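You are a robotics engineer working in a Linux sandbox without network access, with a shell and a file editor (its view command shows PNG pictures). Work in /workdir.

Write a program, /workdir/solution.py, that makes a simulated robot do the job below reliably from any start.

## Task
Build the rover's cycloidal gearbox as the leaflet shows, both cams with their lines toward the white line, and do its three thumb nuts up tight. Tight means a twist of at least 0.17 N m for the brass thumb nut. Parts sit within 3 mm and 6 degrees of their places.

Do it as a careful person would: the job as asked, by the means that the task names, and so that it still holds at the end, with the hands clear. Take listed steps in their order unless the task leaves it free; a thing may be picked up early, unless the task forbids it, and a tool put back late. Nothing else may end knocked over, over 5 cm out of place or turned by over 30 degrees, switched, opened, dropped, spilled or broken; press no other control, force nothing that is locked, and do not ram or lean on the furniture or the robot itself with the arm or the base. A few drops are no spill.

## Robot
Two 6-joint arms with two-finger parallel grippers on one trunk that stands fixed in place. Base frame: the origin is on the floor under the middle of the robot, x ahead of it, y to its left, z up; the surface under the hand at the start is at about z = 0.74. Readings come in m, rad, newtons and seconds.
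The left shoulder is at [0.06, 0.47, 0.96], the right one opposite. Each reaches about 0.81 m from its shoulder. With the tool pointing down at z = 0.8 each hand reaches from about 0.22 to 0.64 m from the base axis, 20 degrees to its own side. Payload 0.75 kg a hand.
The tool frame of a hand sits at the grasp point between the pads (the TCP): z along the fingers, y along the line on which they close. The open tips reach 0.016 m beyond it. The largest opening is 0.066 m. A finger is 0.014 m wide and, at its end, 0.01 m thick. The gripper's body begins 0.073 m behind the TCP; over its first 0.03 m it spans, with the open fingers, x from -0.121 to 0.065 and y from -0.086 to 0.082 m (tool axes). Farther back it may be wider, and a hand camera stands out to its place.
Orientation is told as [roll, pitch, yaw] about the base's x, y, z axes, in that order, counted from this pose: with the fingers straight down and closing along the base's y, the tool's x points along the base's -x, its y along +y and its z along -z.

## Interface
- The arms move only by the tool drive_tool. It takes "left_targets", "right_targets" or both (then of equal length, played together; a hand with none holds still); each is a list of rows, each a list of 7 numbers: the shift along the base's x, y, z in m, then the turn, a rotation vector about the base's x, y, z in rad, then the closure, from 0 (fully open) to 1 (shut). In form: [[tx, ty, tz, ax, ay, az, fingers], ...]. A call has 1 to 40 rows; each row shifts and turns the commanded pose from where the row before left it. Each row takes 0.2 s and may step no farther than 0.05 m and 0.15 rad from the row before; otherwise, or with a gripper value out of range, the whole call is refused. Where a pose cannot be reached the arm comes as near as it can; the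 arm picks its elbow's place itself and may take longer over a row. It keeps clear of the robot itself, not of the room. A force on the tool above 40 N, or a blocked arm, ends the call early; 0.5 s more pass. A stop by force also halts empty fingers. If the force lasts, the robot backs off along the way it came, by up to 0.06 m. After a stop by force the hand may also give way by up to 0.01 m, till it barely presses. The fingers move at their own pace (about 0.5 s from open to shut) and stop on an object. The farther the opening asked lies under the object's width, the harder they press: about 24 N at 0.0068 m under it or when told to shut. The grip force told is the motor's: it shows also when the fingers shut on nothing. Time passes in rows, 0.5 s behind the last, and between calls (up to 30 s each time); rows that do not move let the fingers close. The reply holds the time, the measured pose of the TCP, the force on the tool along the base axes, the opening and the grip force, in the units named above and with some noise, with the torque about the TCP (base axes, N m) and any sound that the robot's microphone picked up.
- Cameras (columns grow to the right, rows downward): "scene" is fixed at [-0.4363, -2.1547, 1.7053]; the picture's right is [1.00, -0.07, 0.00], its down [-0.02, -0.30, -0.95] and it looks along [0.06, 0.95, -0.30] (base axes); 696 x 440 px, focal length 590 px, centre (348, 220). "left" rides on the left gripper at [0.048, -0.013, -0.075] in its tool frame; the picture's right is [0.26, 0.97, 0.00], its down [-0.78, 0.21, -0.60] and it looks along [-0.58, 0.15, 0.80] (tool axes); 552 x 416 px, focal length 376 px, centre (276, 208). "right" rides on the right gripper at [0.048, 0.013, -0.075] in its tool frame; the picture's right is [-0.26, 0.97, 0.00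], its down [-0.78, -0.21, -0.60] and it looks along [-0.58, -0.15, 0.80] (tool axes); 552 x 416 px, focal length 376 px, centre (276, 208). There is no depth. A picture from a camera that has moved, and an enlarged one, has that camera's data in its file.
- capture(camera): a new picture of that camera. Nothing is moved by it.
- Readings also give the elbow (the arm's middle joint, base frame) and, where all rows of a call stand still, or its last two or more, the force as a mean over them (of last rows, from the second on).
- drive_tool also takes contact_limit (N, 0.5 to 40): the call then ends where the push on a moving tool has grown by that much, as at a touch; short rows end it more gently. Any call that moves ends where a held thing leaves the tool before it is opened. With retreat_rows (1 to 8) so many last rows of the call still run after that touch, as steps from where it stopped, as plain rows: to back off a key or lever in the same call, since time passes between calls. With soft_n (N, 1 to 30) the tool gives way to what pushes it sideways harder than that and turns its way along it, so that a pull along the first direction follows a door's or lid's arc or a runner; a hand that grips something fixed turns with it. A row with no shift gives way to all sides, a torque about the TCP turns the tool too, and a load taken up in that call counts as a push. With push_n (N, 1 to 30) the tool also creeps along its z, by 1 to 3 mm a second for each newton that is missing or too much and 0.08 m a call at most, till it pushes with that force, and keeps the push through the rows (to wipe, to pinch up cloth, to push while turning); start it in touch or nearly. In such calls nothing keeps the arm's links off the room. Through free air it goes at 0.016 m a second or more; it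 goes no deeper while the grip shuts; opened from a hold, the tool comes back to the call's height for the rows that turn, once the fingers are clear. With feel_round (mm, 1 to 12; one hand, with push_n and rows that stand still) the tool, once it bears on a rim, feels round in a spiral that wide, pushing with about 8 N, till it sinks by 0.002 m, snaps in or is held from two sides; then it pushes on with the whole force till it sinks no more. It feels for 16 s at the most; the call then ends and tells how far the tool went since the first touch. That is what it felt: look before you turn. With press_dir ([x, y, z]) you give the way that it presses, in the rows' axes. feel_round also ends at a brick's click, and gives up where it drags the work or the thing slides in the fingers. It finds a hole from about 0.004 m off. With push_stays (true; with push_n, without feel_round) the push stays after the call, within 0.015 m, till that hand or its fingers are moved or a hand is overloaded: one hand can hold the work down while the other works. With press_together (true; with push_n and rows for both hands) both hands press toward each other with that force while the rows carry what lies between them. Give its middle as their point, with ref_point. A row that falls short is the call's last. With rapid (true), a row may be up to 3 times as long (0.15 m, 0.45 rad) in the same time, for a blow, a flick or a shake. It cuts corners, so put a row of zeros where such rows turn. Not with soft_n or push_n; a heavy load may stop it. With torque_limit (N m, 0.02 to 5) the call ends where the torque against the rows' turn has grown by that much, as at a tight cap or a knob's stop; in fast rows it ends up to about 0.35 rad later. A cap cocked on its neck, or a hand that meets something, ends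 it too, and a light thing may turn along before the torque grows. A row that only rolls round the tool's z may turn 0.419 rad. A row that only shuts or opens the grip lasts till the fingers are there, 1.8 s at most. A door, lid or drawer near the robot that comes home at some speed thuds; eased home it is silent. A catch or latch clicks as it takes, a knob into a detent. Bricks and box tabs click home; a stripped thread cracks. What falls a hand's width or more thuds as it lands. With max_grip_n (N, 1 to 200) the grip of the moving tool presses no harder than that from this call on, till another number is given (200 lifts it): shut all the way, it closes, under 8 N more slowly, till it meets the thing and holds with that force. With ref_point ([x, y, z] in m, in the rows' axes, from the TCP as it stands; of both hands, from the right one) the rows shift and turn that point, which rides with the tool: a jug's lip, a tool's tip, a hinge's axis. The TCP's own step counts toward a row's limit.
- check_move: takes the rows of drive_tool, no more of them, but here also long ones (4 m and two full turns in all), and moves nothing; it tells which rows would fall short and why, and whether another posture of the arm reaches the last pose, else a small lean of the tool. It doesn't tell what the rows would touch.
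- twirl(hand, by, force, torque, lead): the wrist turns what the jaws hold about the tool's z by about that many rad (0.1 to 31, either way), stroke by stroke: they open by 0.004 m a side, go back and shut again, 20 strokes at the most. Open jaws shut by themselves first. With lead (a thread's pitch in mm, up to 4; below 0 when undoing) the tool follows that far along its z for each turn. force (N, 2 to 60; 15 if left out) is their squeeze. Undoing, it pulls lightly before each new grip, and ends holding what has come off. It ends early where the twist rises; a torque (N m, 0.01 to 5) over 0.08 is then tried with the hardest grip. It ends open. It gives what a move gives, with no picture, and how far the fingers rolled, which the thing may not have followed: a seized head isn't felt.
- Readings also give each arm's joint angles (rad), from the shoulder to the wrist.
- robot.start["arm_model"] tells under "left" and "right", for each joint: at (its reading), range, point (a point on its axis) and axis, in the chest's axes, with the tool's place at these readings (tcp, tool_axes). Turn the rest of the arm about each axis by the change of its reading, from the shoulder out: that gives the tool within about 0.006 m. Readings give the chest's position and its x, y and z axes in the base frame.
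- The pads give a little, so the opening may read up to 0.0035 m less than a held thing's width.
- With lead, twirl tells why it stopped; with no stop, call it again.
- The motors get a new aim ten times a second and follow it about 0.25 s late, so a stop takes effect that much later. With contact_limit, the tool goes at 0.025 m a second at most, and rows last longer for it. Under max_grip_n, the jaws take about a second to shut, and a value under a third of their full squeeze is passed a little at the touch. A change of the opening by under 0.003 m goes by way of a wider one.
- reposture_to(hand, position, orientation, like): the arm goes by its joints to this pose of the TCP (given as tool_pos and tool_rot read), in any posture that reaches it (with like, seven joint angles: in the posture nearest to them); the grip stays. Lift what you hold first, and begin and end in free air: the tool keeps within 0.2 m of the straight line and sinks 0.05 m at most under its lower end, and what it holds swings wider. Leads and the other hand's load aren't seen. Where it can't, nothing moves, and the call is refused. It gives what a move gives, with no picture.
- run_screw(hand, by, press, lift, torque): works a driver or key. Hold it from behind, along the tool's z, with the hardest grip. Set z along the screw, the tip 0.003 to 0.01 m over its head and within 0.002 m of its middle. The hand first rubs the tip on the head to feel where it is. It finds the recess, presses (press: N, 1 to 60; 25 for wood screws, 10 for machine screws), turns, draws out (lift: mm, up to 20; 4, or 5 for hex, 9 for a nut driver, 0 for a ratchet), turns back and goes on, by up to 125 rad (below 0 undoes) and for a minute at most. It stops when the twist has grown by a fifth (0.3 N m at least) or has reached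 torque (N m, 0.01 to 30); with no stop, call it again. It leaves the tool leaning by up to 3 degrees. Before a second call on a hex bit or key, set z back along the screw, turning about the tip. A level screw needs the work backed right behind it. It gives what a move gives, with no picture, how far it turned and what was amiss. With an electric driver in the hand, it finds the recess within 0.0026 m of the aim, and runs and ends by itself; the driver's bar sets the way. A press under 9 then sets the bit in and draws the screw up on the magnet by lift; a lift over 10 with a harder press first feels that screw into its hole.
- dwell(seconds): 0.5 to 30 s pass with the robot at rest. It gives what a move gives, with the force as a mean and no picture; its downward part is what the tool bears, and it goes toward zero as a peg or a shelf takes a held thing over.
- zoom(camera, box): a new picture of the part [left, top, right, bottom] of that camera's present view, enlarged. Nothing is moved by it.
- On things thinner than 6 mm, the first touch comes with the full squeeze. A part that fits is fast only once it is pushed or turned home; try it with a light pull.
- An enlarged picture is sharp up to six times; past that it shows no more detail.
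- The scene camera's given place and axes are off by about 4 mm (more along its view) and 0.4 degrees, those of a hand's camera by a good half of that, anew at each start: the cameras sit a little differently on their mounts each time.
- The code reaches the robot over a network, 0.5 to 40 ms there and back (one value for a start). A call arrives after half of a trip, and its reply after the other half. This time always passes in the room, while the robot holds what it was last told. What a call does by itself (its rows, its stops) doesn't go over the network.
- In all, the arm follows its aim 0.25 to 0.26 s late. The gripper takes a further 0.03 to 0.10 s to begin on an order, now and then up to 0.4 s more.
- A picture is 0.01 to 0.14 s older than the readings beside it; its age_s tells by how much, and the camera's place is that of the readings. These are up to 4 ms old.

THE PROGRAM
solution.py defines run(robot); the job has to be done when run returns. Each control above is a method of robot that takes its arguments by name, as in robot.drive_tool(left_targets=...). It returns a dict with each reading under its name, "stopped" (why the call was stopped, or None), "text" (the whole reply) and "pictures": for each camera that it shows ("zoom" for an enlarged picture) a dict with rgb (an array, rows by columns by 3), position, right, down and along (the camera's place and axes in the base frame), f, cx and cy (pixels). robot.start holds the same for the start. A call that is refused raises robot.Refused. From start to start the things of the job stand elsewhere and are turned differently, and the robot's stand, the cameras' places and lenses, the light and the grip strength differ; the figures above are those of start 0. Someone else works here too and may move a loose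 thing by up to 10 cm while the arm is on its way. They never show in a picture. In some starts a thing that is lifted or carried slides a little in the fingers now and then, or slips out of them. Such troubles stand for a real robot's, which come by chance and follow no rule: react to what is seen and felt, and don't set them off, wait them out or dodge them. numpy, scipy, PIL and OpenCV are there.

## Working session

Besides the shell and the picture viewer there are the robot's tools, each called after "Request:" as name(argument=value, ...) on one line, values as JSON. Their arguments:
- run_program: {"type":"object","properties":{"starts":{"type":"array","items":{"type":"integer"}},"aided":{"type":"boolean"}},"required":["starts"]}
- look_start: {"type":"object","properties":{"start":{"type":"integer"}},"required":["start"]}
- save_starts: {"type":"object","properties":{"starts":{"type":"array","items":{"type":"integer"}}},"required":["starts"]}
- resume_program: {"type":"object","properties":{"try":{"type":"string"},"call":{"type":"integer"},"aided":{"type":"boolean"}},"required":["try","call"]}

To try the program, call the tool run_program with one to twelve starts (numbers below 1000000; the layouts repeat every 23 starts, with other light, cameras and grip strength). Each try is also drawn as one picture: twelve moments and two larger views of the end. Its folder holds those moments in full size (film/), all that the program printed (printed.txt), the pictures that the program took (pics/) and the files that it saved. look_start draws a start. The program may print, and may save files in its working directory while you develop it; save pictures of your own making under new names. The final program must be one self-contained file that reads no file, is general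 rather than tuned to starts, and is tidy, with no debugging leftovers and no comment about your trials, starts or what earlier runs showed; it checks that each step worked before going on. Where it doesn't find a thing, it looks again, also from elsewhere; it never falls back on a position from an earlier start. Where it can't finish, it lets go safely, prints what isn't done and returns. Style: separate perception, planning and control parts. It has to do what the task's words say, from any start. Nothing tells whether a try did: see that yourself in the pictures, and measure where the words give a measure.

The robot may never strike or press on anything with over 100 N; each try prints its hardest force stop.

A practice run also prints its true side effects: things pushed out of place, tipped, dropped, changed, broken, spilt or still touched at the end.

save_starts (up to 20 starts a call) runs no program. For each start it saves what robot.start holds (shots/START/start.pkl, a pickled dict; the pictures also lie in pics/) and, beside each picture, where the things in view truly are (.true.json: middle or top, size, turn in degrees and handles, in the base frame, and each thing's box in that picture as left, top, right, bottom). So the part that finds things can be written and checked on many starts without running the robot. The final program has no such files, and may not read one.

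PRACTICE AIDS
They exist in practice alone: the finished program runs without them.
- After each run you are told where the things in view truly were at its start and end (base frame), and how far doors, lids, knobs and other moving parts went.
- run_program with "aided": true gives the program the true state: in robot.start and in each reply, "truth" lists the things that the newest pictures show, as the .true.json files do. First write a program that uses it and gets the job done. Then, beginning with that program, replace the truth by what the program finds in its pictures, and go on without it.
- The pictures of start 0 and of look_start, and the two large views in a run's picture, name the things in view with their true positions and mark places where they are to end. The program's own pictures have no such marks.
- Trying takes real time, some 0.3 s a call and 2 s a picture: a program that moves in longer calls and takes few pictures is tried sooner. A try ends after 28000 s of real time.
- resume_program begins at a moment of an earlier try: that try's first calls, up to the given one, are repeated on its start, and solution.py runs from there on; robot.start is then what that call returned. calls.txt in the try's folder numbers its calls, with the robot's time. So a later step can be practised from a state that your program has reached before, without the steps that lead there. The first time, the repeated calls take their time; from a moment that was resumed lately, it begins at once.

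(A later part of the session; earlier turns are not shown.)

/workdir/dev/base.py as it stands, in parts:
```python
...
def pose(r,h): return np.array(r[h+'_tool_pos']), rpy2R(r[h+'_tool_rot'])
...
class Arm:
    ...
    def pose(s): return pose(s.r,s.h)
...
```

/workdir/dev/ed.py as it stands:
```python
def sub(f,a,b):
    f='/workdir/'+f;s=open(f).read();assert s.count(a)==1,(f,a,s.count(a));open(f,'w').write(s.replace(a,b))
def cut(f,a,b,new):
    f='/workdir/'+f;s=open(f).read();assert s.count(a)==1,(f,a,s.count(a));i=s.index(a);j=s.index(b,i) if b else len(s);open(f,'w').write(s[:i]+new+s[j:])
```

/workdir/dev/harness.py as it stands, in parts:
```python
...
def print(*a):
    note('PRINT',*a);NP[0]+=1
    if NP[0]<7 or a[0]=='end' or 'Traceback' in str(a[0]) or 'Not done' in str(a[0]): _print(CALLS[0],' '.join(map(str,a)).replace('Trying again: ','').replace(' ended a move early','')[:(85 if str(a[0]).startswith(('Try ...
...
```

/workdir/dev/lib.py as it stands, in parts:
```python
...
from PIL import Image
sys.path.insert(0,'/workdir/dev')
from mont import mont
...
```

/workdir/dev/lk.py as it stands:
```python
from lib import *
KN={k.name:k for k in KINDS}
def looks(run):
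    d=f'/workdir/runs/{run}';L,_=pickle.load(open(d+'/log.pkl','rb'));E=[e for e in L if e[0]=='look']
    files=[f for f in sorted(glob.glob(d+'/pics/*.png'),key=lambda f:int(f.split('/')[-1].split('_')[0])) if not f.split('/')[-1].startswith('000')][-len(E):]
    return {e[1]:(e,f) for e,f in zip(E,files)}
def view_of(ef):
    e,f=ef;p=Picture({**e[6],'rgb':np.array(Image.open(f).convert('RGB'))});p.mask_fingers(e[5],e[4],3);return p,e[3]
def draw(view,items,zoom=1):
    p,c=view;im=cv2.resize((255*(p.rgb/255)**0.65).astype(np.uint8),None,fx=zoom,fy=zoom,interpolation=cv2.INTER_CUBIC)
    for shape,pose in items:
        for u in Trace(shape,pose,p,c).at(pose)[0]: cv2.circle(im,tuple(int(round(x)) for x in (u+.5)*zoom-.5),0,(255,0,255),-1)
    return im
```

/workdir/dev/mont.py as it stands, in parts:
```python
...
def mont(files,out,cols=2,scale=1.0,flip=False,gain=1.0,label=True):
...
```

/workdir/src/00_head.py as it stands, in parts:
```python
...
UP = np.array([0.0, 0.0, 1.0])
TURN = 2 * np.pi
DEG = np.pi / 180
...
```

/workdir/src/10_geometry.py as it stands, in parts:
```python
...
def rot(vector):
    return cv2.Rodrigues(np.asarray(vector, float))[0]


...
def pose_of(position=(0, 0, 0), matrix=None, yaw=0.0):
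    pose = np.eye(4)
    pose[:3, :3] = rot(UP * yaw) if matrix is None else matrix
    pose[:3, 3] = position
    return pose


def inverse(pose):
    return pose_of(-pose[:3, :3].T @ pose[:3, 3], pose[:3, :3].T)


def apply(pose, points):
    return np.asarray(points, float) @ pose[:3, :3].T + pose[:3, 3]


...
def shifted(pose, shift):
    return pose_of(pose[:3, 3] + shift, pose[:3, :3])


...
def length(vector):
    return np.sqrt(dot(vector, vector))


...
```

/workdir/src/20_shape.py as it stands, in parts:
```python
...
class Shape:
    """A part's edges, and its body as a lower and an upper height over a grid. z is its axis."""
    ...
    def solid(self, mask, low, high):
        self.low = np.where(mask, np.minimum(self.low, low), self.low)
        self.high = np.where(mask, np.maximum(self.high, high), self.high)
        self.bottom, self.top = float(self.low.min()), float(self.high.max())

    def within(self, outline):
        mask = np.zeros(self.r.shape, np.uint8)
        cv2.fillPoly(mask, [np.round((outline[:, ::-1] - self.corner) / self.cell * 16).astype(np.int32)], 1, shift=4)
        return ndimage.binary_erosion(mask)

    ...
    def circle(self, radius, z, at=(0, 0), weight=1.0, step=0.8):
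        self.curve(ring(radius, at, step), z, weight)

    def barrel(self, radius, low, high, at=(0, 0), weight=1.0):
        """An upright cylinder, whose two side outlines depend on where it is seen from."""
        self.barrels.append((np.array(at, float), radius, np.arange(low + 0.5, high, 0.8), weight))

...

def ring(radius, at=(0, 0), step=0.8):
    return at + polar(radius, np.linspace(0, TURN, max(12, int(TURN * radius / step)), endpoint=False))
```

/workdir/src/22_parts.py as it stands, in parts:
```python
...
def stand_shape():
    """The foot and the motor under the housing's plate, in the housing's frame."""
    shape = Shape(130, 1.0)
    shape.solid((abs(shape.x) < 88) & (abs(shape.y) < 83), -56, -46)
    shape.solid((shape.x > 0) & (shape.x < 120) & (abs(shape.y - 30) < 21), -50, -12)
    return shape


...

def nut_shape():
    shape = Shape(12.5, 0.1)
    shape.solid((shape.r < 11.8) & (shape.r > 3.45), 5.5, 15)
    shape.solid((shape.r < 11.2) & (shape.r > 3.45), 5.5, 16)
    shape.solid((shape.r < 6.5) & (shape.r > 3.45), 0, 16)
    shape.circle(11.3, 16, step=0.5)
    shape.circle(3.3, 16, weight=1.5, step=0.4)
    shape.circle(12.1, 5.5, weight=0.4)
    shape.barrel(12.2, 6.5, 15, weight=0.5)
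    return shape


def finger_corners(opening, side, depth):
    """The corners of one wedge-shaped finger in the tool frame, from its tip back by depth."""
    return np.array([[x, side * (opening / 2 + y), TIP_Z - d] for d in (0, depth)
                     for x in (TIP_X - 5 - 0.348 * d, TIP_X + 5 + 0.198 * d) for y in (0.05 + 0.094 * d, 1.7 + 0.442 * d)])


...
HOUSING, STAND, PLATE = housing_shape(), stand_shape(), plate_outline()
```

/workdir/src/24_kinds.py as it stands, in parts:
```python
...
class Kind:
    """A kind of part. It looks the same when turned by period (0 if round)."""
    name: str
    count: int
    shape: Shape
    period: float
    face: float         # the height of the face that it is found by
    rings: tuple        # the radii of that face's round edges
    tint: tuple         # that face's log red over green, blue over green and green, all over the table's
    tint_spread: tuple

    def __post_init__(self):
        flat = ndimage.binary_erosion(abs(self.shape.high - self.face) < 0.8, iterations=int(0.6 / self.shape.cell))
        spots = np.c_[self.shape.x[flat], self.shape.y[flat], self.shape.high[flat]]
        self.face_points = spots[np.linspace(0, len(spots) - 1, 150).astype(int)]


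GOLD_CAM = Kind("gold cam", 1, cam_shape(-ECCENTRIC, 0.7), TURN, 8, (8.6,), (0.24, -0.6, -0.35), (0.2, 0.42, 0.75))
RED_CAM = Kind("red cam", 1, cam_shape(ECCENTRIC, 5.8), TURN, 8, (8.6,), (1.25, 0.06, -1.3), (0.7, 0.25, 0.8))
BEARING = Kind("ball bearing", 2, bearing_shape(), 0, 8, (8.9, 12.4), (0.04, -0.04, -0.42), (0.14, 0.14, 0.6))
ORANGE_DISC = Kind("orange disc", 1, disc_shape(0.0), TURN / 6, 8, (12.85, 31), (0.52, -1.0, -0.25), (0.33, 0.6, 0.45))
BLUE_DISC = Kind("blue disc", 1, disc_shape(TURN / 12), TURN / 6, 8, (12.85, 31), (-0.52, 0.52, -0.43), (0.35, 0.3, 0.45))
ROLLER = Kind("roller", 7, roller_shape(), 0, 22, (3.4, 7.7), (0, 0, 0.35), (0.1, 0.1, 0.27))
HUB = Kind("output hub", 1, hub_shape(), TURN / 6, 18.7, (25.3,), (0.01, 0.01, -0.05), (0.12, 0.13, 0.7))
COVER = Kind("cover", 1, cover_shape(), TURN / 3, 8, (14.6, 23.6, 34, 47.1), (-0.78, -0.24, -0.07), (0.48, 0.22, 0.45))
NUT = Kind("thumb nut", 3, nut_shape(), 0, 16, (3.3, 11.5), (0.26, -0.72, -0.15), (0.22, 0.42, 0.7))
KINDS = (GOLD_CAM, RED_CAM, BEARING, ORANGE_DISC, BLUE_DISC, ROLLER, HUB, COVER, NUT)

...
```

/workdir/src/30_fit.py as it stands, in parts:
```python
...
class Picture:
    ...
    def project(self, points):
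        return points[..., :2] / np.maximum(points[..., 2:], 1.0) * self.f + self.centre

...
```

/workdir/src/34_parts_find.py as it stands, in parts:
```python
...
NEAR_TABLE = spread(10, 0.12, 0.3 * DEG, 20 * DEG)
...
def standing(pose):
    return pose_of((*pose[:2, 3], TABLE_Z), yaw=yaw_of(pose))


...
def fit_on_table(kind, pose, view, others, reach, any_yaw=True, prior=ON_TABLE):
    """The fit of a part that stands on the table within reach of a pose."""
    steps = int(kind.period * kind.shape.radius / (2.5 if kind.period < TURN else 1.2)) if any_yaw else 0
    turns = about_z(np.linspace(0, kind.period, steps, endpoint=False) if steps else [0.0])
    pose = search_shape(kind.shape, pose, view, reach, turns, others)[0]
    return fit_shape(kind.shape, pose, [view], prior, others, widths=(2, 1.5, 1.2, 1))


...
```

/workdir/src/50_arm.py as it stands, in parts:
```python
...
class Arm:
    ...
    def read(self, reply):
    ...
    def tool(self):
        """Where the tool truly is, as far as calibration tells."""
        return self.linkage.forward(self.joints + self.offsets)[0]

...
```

View /workdir/start0/pics/000_scene.png

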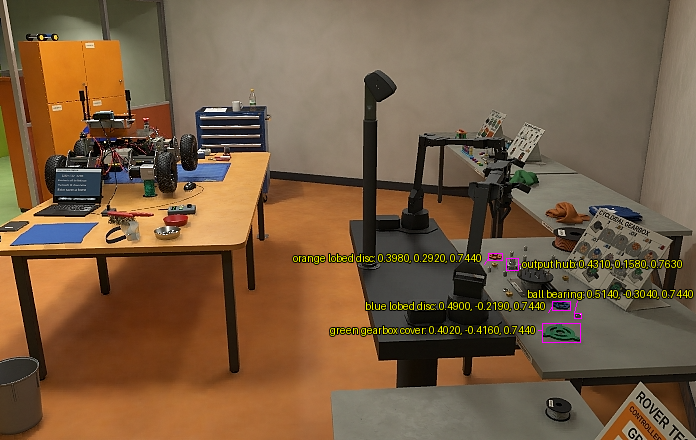

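```bash
cd /workdir && cp -r src dev/src_b && cat > /tmp/e1.py <<'EOF'
import sys;sys.path.insert(0,'/workdir/dev')
from ed import *
# --- stand
sub('src/22_parts.py','''    shape.solid((abs(shape.x) < 88) & (abs(shape.y) < 83), -56, -46)
    shape.solid((shape.x > 0) & (shape.x < 120) & (abs(shape.y - 30) < 21), -50, -12)
''','''    shape.solid((abs(shape.x) < 85.5) & (abs(shape.y) < 80.5), -56, -51)
    shape.solid(np.hypot(abs(shape.x) - 74, abs(shape.y) - 69) < 6, -56, -47)
    shape.solid((shape.x > 0) & (shape.x < 113.5) & (abs(shape.y - 30) < 19.5), -48, -10)
    shape.solid((shape.x > 0) & (shape.x < 119.5) & (abs(shape.y - 30) < 8), -37, -21)
''')
# --- nut
cut('src/22_parts.py','def nut_shape():','def finger_corners','''def nut_shape():
    """A knurled head on a narrow collar."""
    shape = Shape(12.5, 0.1)
    shape.solid((shape.r < 11.8) & (shape.r > 3.45), 6, 15)
    shape.solid((shape.r < 11.2) & (shape.r > 3.45), 5, 16)
    shape.solid((shape.r < 6.35) & (shape.r > 3.45), 0, 16)
    for radius, z, weight in ((11.3, 16, 1), (3.3, 16, 1.8), (12.1, 15, 0.1), (12.1, 5.8, 0.3), (11.3, 5, 0.5), (6.5, 0, 1), (3.3, 0, 1.8)):
        shape.circle(radius, z, weight=weight, step=0.5)
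    shape.barrel(12.2, 6.5, 15, weight=0.5)
    shape.barrel(6.5, 0, 5)
    return shape


''')
sub('src/20_shape.py','''def ring(radius, at''','''class Tipped(Shape):
    """A round shape that has tipped over toward x. It rests on z = 0, with its axis at the height middle over the origin."""

    def __init__(self, upright, middle, lean):
        self.upright, self.middle, self.lean = upright, middle, lean
        self.frame = self.frame_at(lean)
        points = apply(self.frame, upright.points)
        super().__init__(length(points[:, :2]).max() + 0.3)
        self.solid(self.within(cv2.convexHull(points[:, :2].astype(np.float32))[:, 0]), 0, points[:, 2].max())

    def frame_at(self, lean):
        """The upright shape's pose when it touches z = 0 at this lean."""
        frame = pose_of(matrix=rot([0, lean, 0])) @ pose_of(-UP * self.middle)
        return shifted(frame, -UP * apply(frame, self.upright.points)[:, 2].min())

    def edges_from(self, eye):
        points, tangents, weights = self.upright.edges_from(apply(inverse(self.frame), eye))
        return apply(self.frame, points), tangents @ self.frame[:3, :3].T, weights

    def hides(self, points, eye):
        return self.upright.hides(apply(inverse(self.frame), points), apply(inverse(self.frame), eye))


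def ring(radius, at''')
sub('src/24_kinds.py','''    """A kind of part. It looks the same when turned by period (0 if round)."""''','''    """A kind of part. It looks the same when turned by period (0 if round).

    Each way in which it can rest after a fall counts as a kind too; rests lists them all, the upright one first."""''')
sub('src/24_kinds.py','''150).astype(int)]
''','''150).astype(int)]
        self.upright, self.rests, self.frame = self, [self], np.eye(4)

    def add_rest(self, lean, middle, period):
        """Adds the next way to rest, in which the part leans farther than in those before."""
        shape = Tipped(self.shape, middle, lean)
        rest = Kind(f"fallen {self.name}", self.count, shape, period, shape.top, (), self.tint, self.tint_spread)
        rest.upright, rest.rests, rest.frame, rest.face_points = self, self.rests, shape.frame, apply(shape.frame, self.face_points)
        self.rests.append(rest)
        return rest
''')
sub('src/24_kinds.py','''KINDS = (GOLD''','''ASKEW_NUT, LYING_NUT, FLIPPED_NUT = (NUT.add_rest(lean * DEG, 10.5, period) for lean, period in ((46, TURN), (90, TURN), (180, 0)))
LYING_ROLLER = ROLLER.add_rest(90 * DEG, 11, TURN / 2)
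KINDS = (GOLD''')
EOF
python /tmp/e1.py && cd dev && cat lib.py && cat sl.py | head -30 && python sl.py 039 2>&1 | tail -30
```

```text
import glob,pickle,sys,os
from PIL import Image
sys.path.insert(0,'/workdir/dev')
from mont import mont
for _f in sorted(glob.glob('/workdir/src/*.py')): exec(compile(open(_f).read(),_f,'exec'))
np.set_printoptions(precision=2,suppress=True,linewidth=170)
import sys,glob,collections,numpy as np
N=collections.Counter();S=collections.defaultdict(list)
for r in sys.argv[1:]:
  for d in sorted(glob.glob(f'/workdir/runs/{r}_start*')):
    k=None
    for l in open(d+'/notes.txt'):
        w=l.replace('[',' ').replace(']',' ').split()
        if len(w)<2: continue
        if w[1]=='MOVE': k=w[2] if w[2] not in('turning','reseat') else None;n=0
        elif k and w[1]=='held':
            n+=1
            if n==1: N[k]+=1
            v=np.array(w[4:10],float)
            if n==2 and (np.linalg.norm(v[:3])>1.5 or np.linalg.norm(v[3:])>3): S[k].append('%s/%s:%.0f,%.0f,%.0f°'%(r[1:],d.split('start')[1],v[0],v[2],v[4]))
        elif k and 'left the tool' in l: S[k].append('%s/%s:OUT'%(r[1:],d.split('start')[1]))
for k in N: print(k,N[k],' '.join(S[k]))
gold 14 
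ball 20 39/33:0,3,-0°
orange 16 39/33:0,0,1°
red 11 
blue 10 
roller 72 39/3:2,-2,4°
output 9 39/27:1,2,-0° 39/33:1,4,-1°
cover 10 39/33:OUT 39/33:OUT
thumb 30 39/2:OUT 39/28:OUT 39/33:OUT
```

```bash
cd /workdir/dev && cat > t27.py <<'EOF'
from lk import *
import time
def test(run,call,xy=None):
    K=looks(run);e=K[call][0];v=view_of(K[call]);tool=e[3]@inverse(e[4])
    nuts=[p for n,p,sd in e[10] if n=='thumb nut' and not sd]
    if not nuts or e[7]: return
    p=min(nuts,key=lambda p:length(p[:2,3]-tool[:2,3]))
    if length(p[:3,3]-tool[:3,3])>90: return
    out=[];t=time.time()
    for k in NUT.rests:
        f=fit_on_table(k,standing(p),v,[(HOUSING,e[9])],8,True,NEAR_TABLE);out.append('%.2f/%d'%(f.score,f.count))
    print(run,call,'cam z %d'%(e[3][2,3]-740),out,'%.1fs'%(time.time()-t))
for run,cs in(('039_start28',(429,431,434,436)),('039_start33',(1213,1215,1217,1221,1223))):
    for c in cs: test(run,c)
for run in('039_start0','039_start6','039_start7'):
    for c in list(looks(run))[60:]: test(run,c)
EOF
python t27.py
```

```text
039_start28 431 cam z 132 ['0.53/436', '0.52/438', '0.51/474', '0.87/526'] 4.5s
039_start28 434 cam z 127 ['0.77/456', '0.57/438', '0.57/476', '0.78/549'] 2.8s
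039_start28 436 cam z 110 ['0.66/450', '0.52/445', '0.53/480', '0.82/542'] 4.2s
039_start33 1215 cam z 119 ['0.58/462', '0.51/434', '0.45/466', '0.81/554'] 2.8s
039_start33 1217 cam z 98 ['0.35/454', '0.50/407', '0.42/456', '0.78/556'] 6.1s
039_start33 1221 cam z 120 ['0.72/455', '0.46/434', '0.40/473', '0.64/550'] 3.0s
039_start33 1223 cam z 98 ['0.58/455', '0.51/456', '0.43/475', '0.62/553'] 5.5s
039_start0 160 cam z 119 ['0.81/299', '0.59/362', '0.43/375', '0.40/376'] 2.8s
039_start0 163 cam z 99 ['0.71/242', '0.57/293', '0.58/333', '0.42/289'] 5.3s
039_start0 193 cam z 99 ['0.69/337', '0.52/320', '0.65/509', '0.50/410'] 2.0s
039_start0 381 cam z 109 ['0.89/451', '0.48/382', '0.54/522', '0.33/549'] 3.4s
039_start0 383 cam z 92 ['0.86/294', '0.33/227', '0.39/325', '0.25/361'] 4.5s
039_start0 436 cam z 128 ['0.62/435', '0.38/437', '0.45/511', '0.35/527'] 2.7s
039_start0 438 cam z 106 ['0.79/434', '0.46/434', '0.36/506', '0.34/525'] 3.6s
039_start0 589 cam z 112 ['0.86/455', '0.40/397', '0.55/521', '0.27/564'] 2.6s
039_start0 591 cam z 94 ['0.85/444', '0.37/362', '0.46/438', '0.27/543'] 3.6s
039_start0 791 cam z 82 ['0.83/451', '0.31/400', '0.40/449', '0.28/520'] 4.3s
039_start0 793 cam z 72 ['0.87/458', '0.31/404', '0.40/545', '0.26/516'] 4.3s
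039_start0 806 cam z 133 ['0.83/431', '0.56/437', '0.32/433', '0.37/523'] 3.0s
039_start0 809 cam z 112 ['0.79/428', '0.51/434', '0.38/476', '0.38/521'] 4.2s
039_start6 215 cam z 134 ['0.00/0', '0.00/0', '0.00/0', '0.00/0'] 0.7s
039_start6 218 cam z 113 ['0.00/0', '0.00/0', '0.00/0', '0.00/0'] 0.3s
039_start6 312 cam z 124 ['0.84/289', '0.38/249', '0.33/350', '0.35/392'] 3.3s
039_start6 372 cam z 136 ['0.82/433', '0.58/436', '0.50/510', '0.40/527'] 2.3s
039_start6 374 cam z 112 ['0.74/428', '0.55/434', '0.51/507', '0.37/522'] 3.8s
039_start6 493 cam z 134 ['0.82/431', '0.59/437', '0.49/510', '0.40/523'] 2.6s
039_start6 496 cam z 112 ['0.85/428', '0.51/434', '0.51/506', '0.47/521'] 3.5s
039_start6 661 cam z 135 ['0.83/433', '0.61/436', '0.51/509', '0.41/524'] 2.7s
039_start6 664 cam z 111 ['0.83/428', '0.59/435', '0.45/507', '0.41/522'] 3.7s
039_start7 178 cam z 104 ['0.89/468', '0.40/438', '0.43/466', '0.43/524'] 2.7s
039_start7 191 cam z 128 ['0.94/462', '0.40/382', '0.49/451', '0.36/558'] 1.8s
039_start7 194 cam z 105 ['0.89/403', '0.35/359', '0.50/454', '0.34/533'] 2.5s
039_start7 284 cam z 109 ['0.76/402', '0.42/315', '0.53/327', '0.32/515'] 3.2s
039_start7 396 cam z 134 ['0.00/0', '0.00/0', '0.00/0', '0.00/0'] 0.3s
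039_start7 399 cam z 116 ['0.00/0', '0.00/0', '0.00/0', '0.00/0'] 0.3s
039_start7 452 cam z 142 ['0.81/432', '0.57/439', '0.35/511', '0.37/526'] 2.3s
039_start7 454 cam z 119 ['0.60/435', '0.45/436', '0.43/509', '0.34/531'] 3.3s
039_start7 486 cam z 142 ['0.78/434', '0.58/436', '0.49/472', '0.41/527'] 2.5s
039_start7 489 cam z 120 ['0.76/288', '0.61/347', '0.44/435', '0.36/361'] 4.1s
039_start7 541 cam z 138 ['0.72/432', '0.64/436', '0.53/510', '0.28/523'] 2.0s
039_start7 543 cam z 116 ['0.72/429', '0.46/434', '0.50/505', '0.40/522'] 3.1s
039_start7 673 cam z 131 ['0.90/436', '0.56/435', '0.47/513', '0.38/528'] 2.2s
039_start7 676 cam z 110 ['0.91/432', '0.49/434', '0.33/467', '0.38/527'] 3.5s
039_start7 793 cam z 123 ['0.88/459', '0.55/436', '0.47/510', '0.36/553'] 2.5s
039_start7 796 cam z 103 ['0.86/454', '0.41/430', '0.41/507', '0.27/554'] 3.8s
```

```bash
cd /workdir/dev && cat > t28.py <<'EOF'
from lk import *
def crop(im,v,pose,z,R=22):
    c=apply(inverse(v[1]),pose[:3,3]+UP*9);u=(v[0].project(c)+.5)*z;r=int(R*v[0].f/c[2]*z)
    return cv2.resize(cv2.getRectSubPix(im,(2*r,2*r),tuple(map(float,u))),(300,300),interpolation=cv2.INTER_AREA)
ims=[]
def test(run,call):
    K=looks(run);e=K[call][0];v=view_of(K[call]);tool=e[3]@inverse(e[4])
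    nuts=[p for n,p,sd in e[10] if n=='thumb nut' and not sd]
    p=min(nuts,key=lambda p:length(p[:2,3]-tool[:2,3]))
    for k in (NUT,FLIPPED_NUT):
        f=fit_on_table(k,standing(p),v,[(HOUSING,e[9])],8,True,NEAR_TABLE);ims.append(crop(draw(v,[(k.shape,f.pose)],2),v,p,2))
if __name__=='__main__':
    for a in(('039_start28',434),('039_start33',1221),('039_start33',1223),('039_start0',436),('039_start7',454),('039_start7',541)): test(*a)
    mont(ims,'/workdir/pics/a.png',4,label=False)
EOF
python t28.py
```

```text
(no output)
```

View /workdir/pics/a.png

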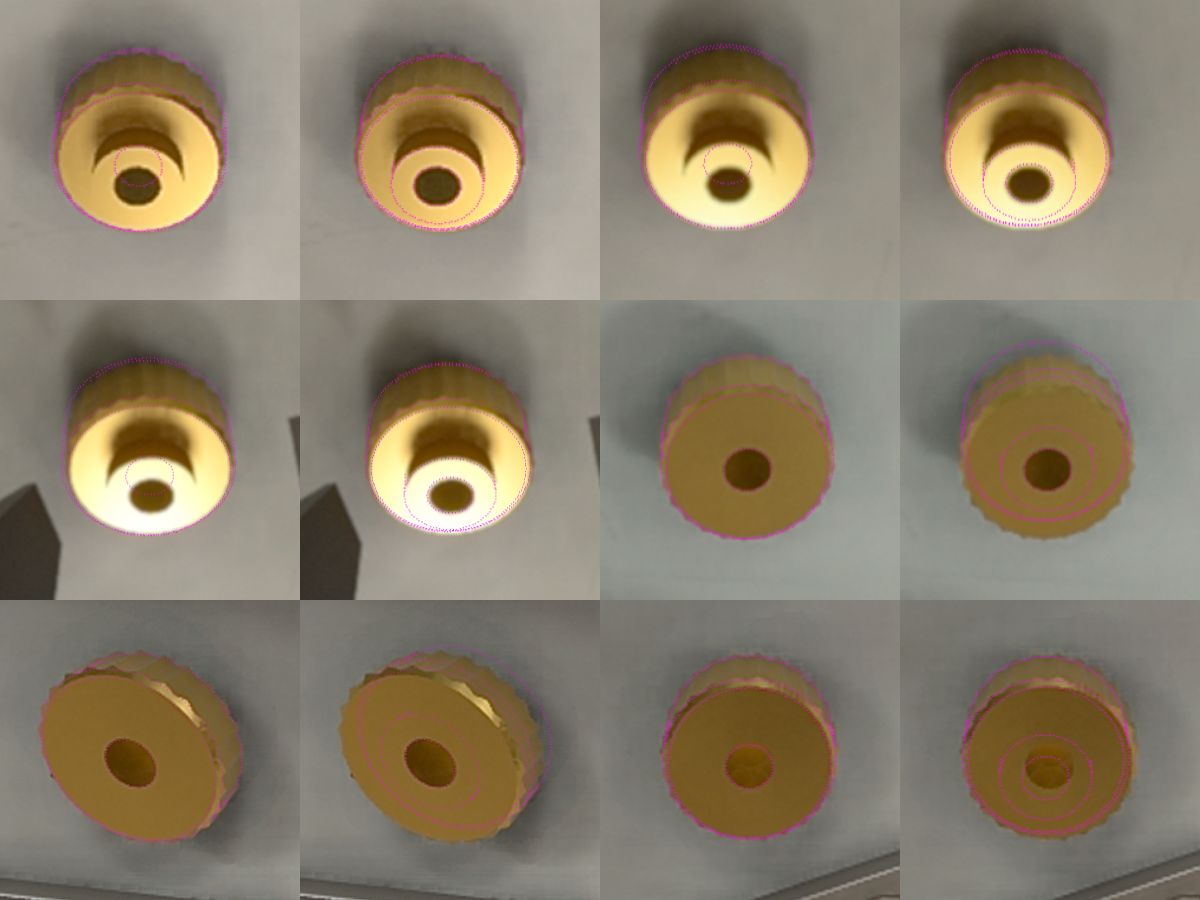

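```bash
cd /workdir/dev && python - <<'EOF'
from ed import *
sub('src/22_parts.py','''((11.3, 16, 1), (3.3, 16, 1.8), (12.1, 15, 0.1), (12.1, 5.8, 0.3), (11.3, 5, 0.5), (6.5, 0, 1), (3.3, 0, 1.8)):
        shape.circle(radius, z, weight=weight, step=0.5)
''','''((11.4, 16, 0.8), (3.3, 16, 3.5), (12.1, 15, 0.05), (12.1, 5.8, 0.2), (11.5, 5, 0.5), (6.5, 0, 0.8), (3.3, 0, 3.5)):
        shape.circle(radius, z, weight=weight, step=0.5)
''')
s=open('t27.py').read().replace('for k in NUT.rests','for k in (NUT,FLIPPED_NUT)').replace("    print(run,call,'cam z %d'%(e[3][2,3]-740),out,'%.1fs'%(time.time()-t))","    print(call,'/'.join(o[:4] for o in out),end='; ')").replace("for run in('039_start0'","print()\nfor run in('039_start24','039_start27','039_start2','039_start0'")
open('t27.py','w').write(s)
EOF
python t27.py
```

```text
431 0.64/0.90; 434 0.62/0.86; 436 0.64/0.86; 1215 0.60/0.87; 1217 0.59/0.83; 1221 0.58/0.79; 1223 0.60/0.80; 
197 0.96/0.57; 199 0.94/0.60; 274 0.92/0.51; 277 0.97/0.51; 313 0.00/0.00; 315 0.00/0.00; 388 0.82/0.24; 434 0.93/0.50; 437 0.91/0.50; 756 0.91/0.52; 759 0.94/0.51; 1056 0.93/0.56; 1058 0.92/0.56; 1061 0.85/0.56; 1064 0.82/0.56; 1067 0.82/0.55; 1070 0.79/0.55; 1083 0.90/0.52; 1085 0.85/0.50; 269 0.96/0.30; 271 0.00/0.00; 324 0.99/0.54; 409 0.88/0.51; 411 0.86/0.53; 565 0.88/0.54; 568 0.50/0.58; 719 0.91/0.64; 722 0.87/0.62; 258 0.96/0.61; 350 0.89/0.55; 352 0.80/0.66; 442 0.89/0.56; 445 0.93/0.36; 493 0.89/0.53; 496 0.87/0.55; 612 0.84/0.52; 614 0.83/0.51; 636 0.94/0.52; 639 0.86/0.50; 758 0.72/0.87; 761 0.69/0.91; 160 0.93/0.58; 163 0.69/0.59; 193 0.98/0.60; 381 0.92/0.51; 383 0.96/0.59; 436 0.84/0.51; 438 0.85/0.50; 589 0.90/0.48; 591 0.91/0.52; 791 0.91/0.53; 793 0.92/0.52; 806 0.81/0.51; 809 0.76/0.53; 215 0.00/0.00; 218 0.00/0.00; 312 0.95/0.58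; 372 0.49/0.54; 374 0.77/0.52; 493 0.89/0.54; 496 0.90/0.59; 661 0.88/0.55; 664 0.89/0.53; 178 0.94/0.50; 191 0.97/0.54; 194 0.98/0.54; 284 0.96/0.54; 396 0.00/0.00; 399 0.00/0.00; 452 0.83/0.51; 454 0.85/0.51; 486 0.88/0.55; 489 0.77/0.56; 541 0.89/0.54; 543 0.87/0.52; 673 0.92/0.54; 676 0.94/0.52; 793 0.53/0.55; 796 0.91/0.51; 
```

```bash
cd /workdir/dev && python - <<'EOF'
from t28 import *
for a in(('039_start27',568),('039_start6',372),('039_start7',793),('039_start0',163)): test(*a)
mont(ims,'/workdir/pics/a.png',4,label=False)
EOF
```

```text
(no output)
```

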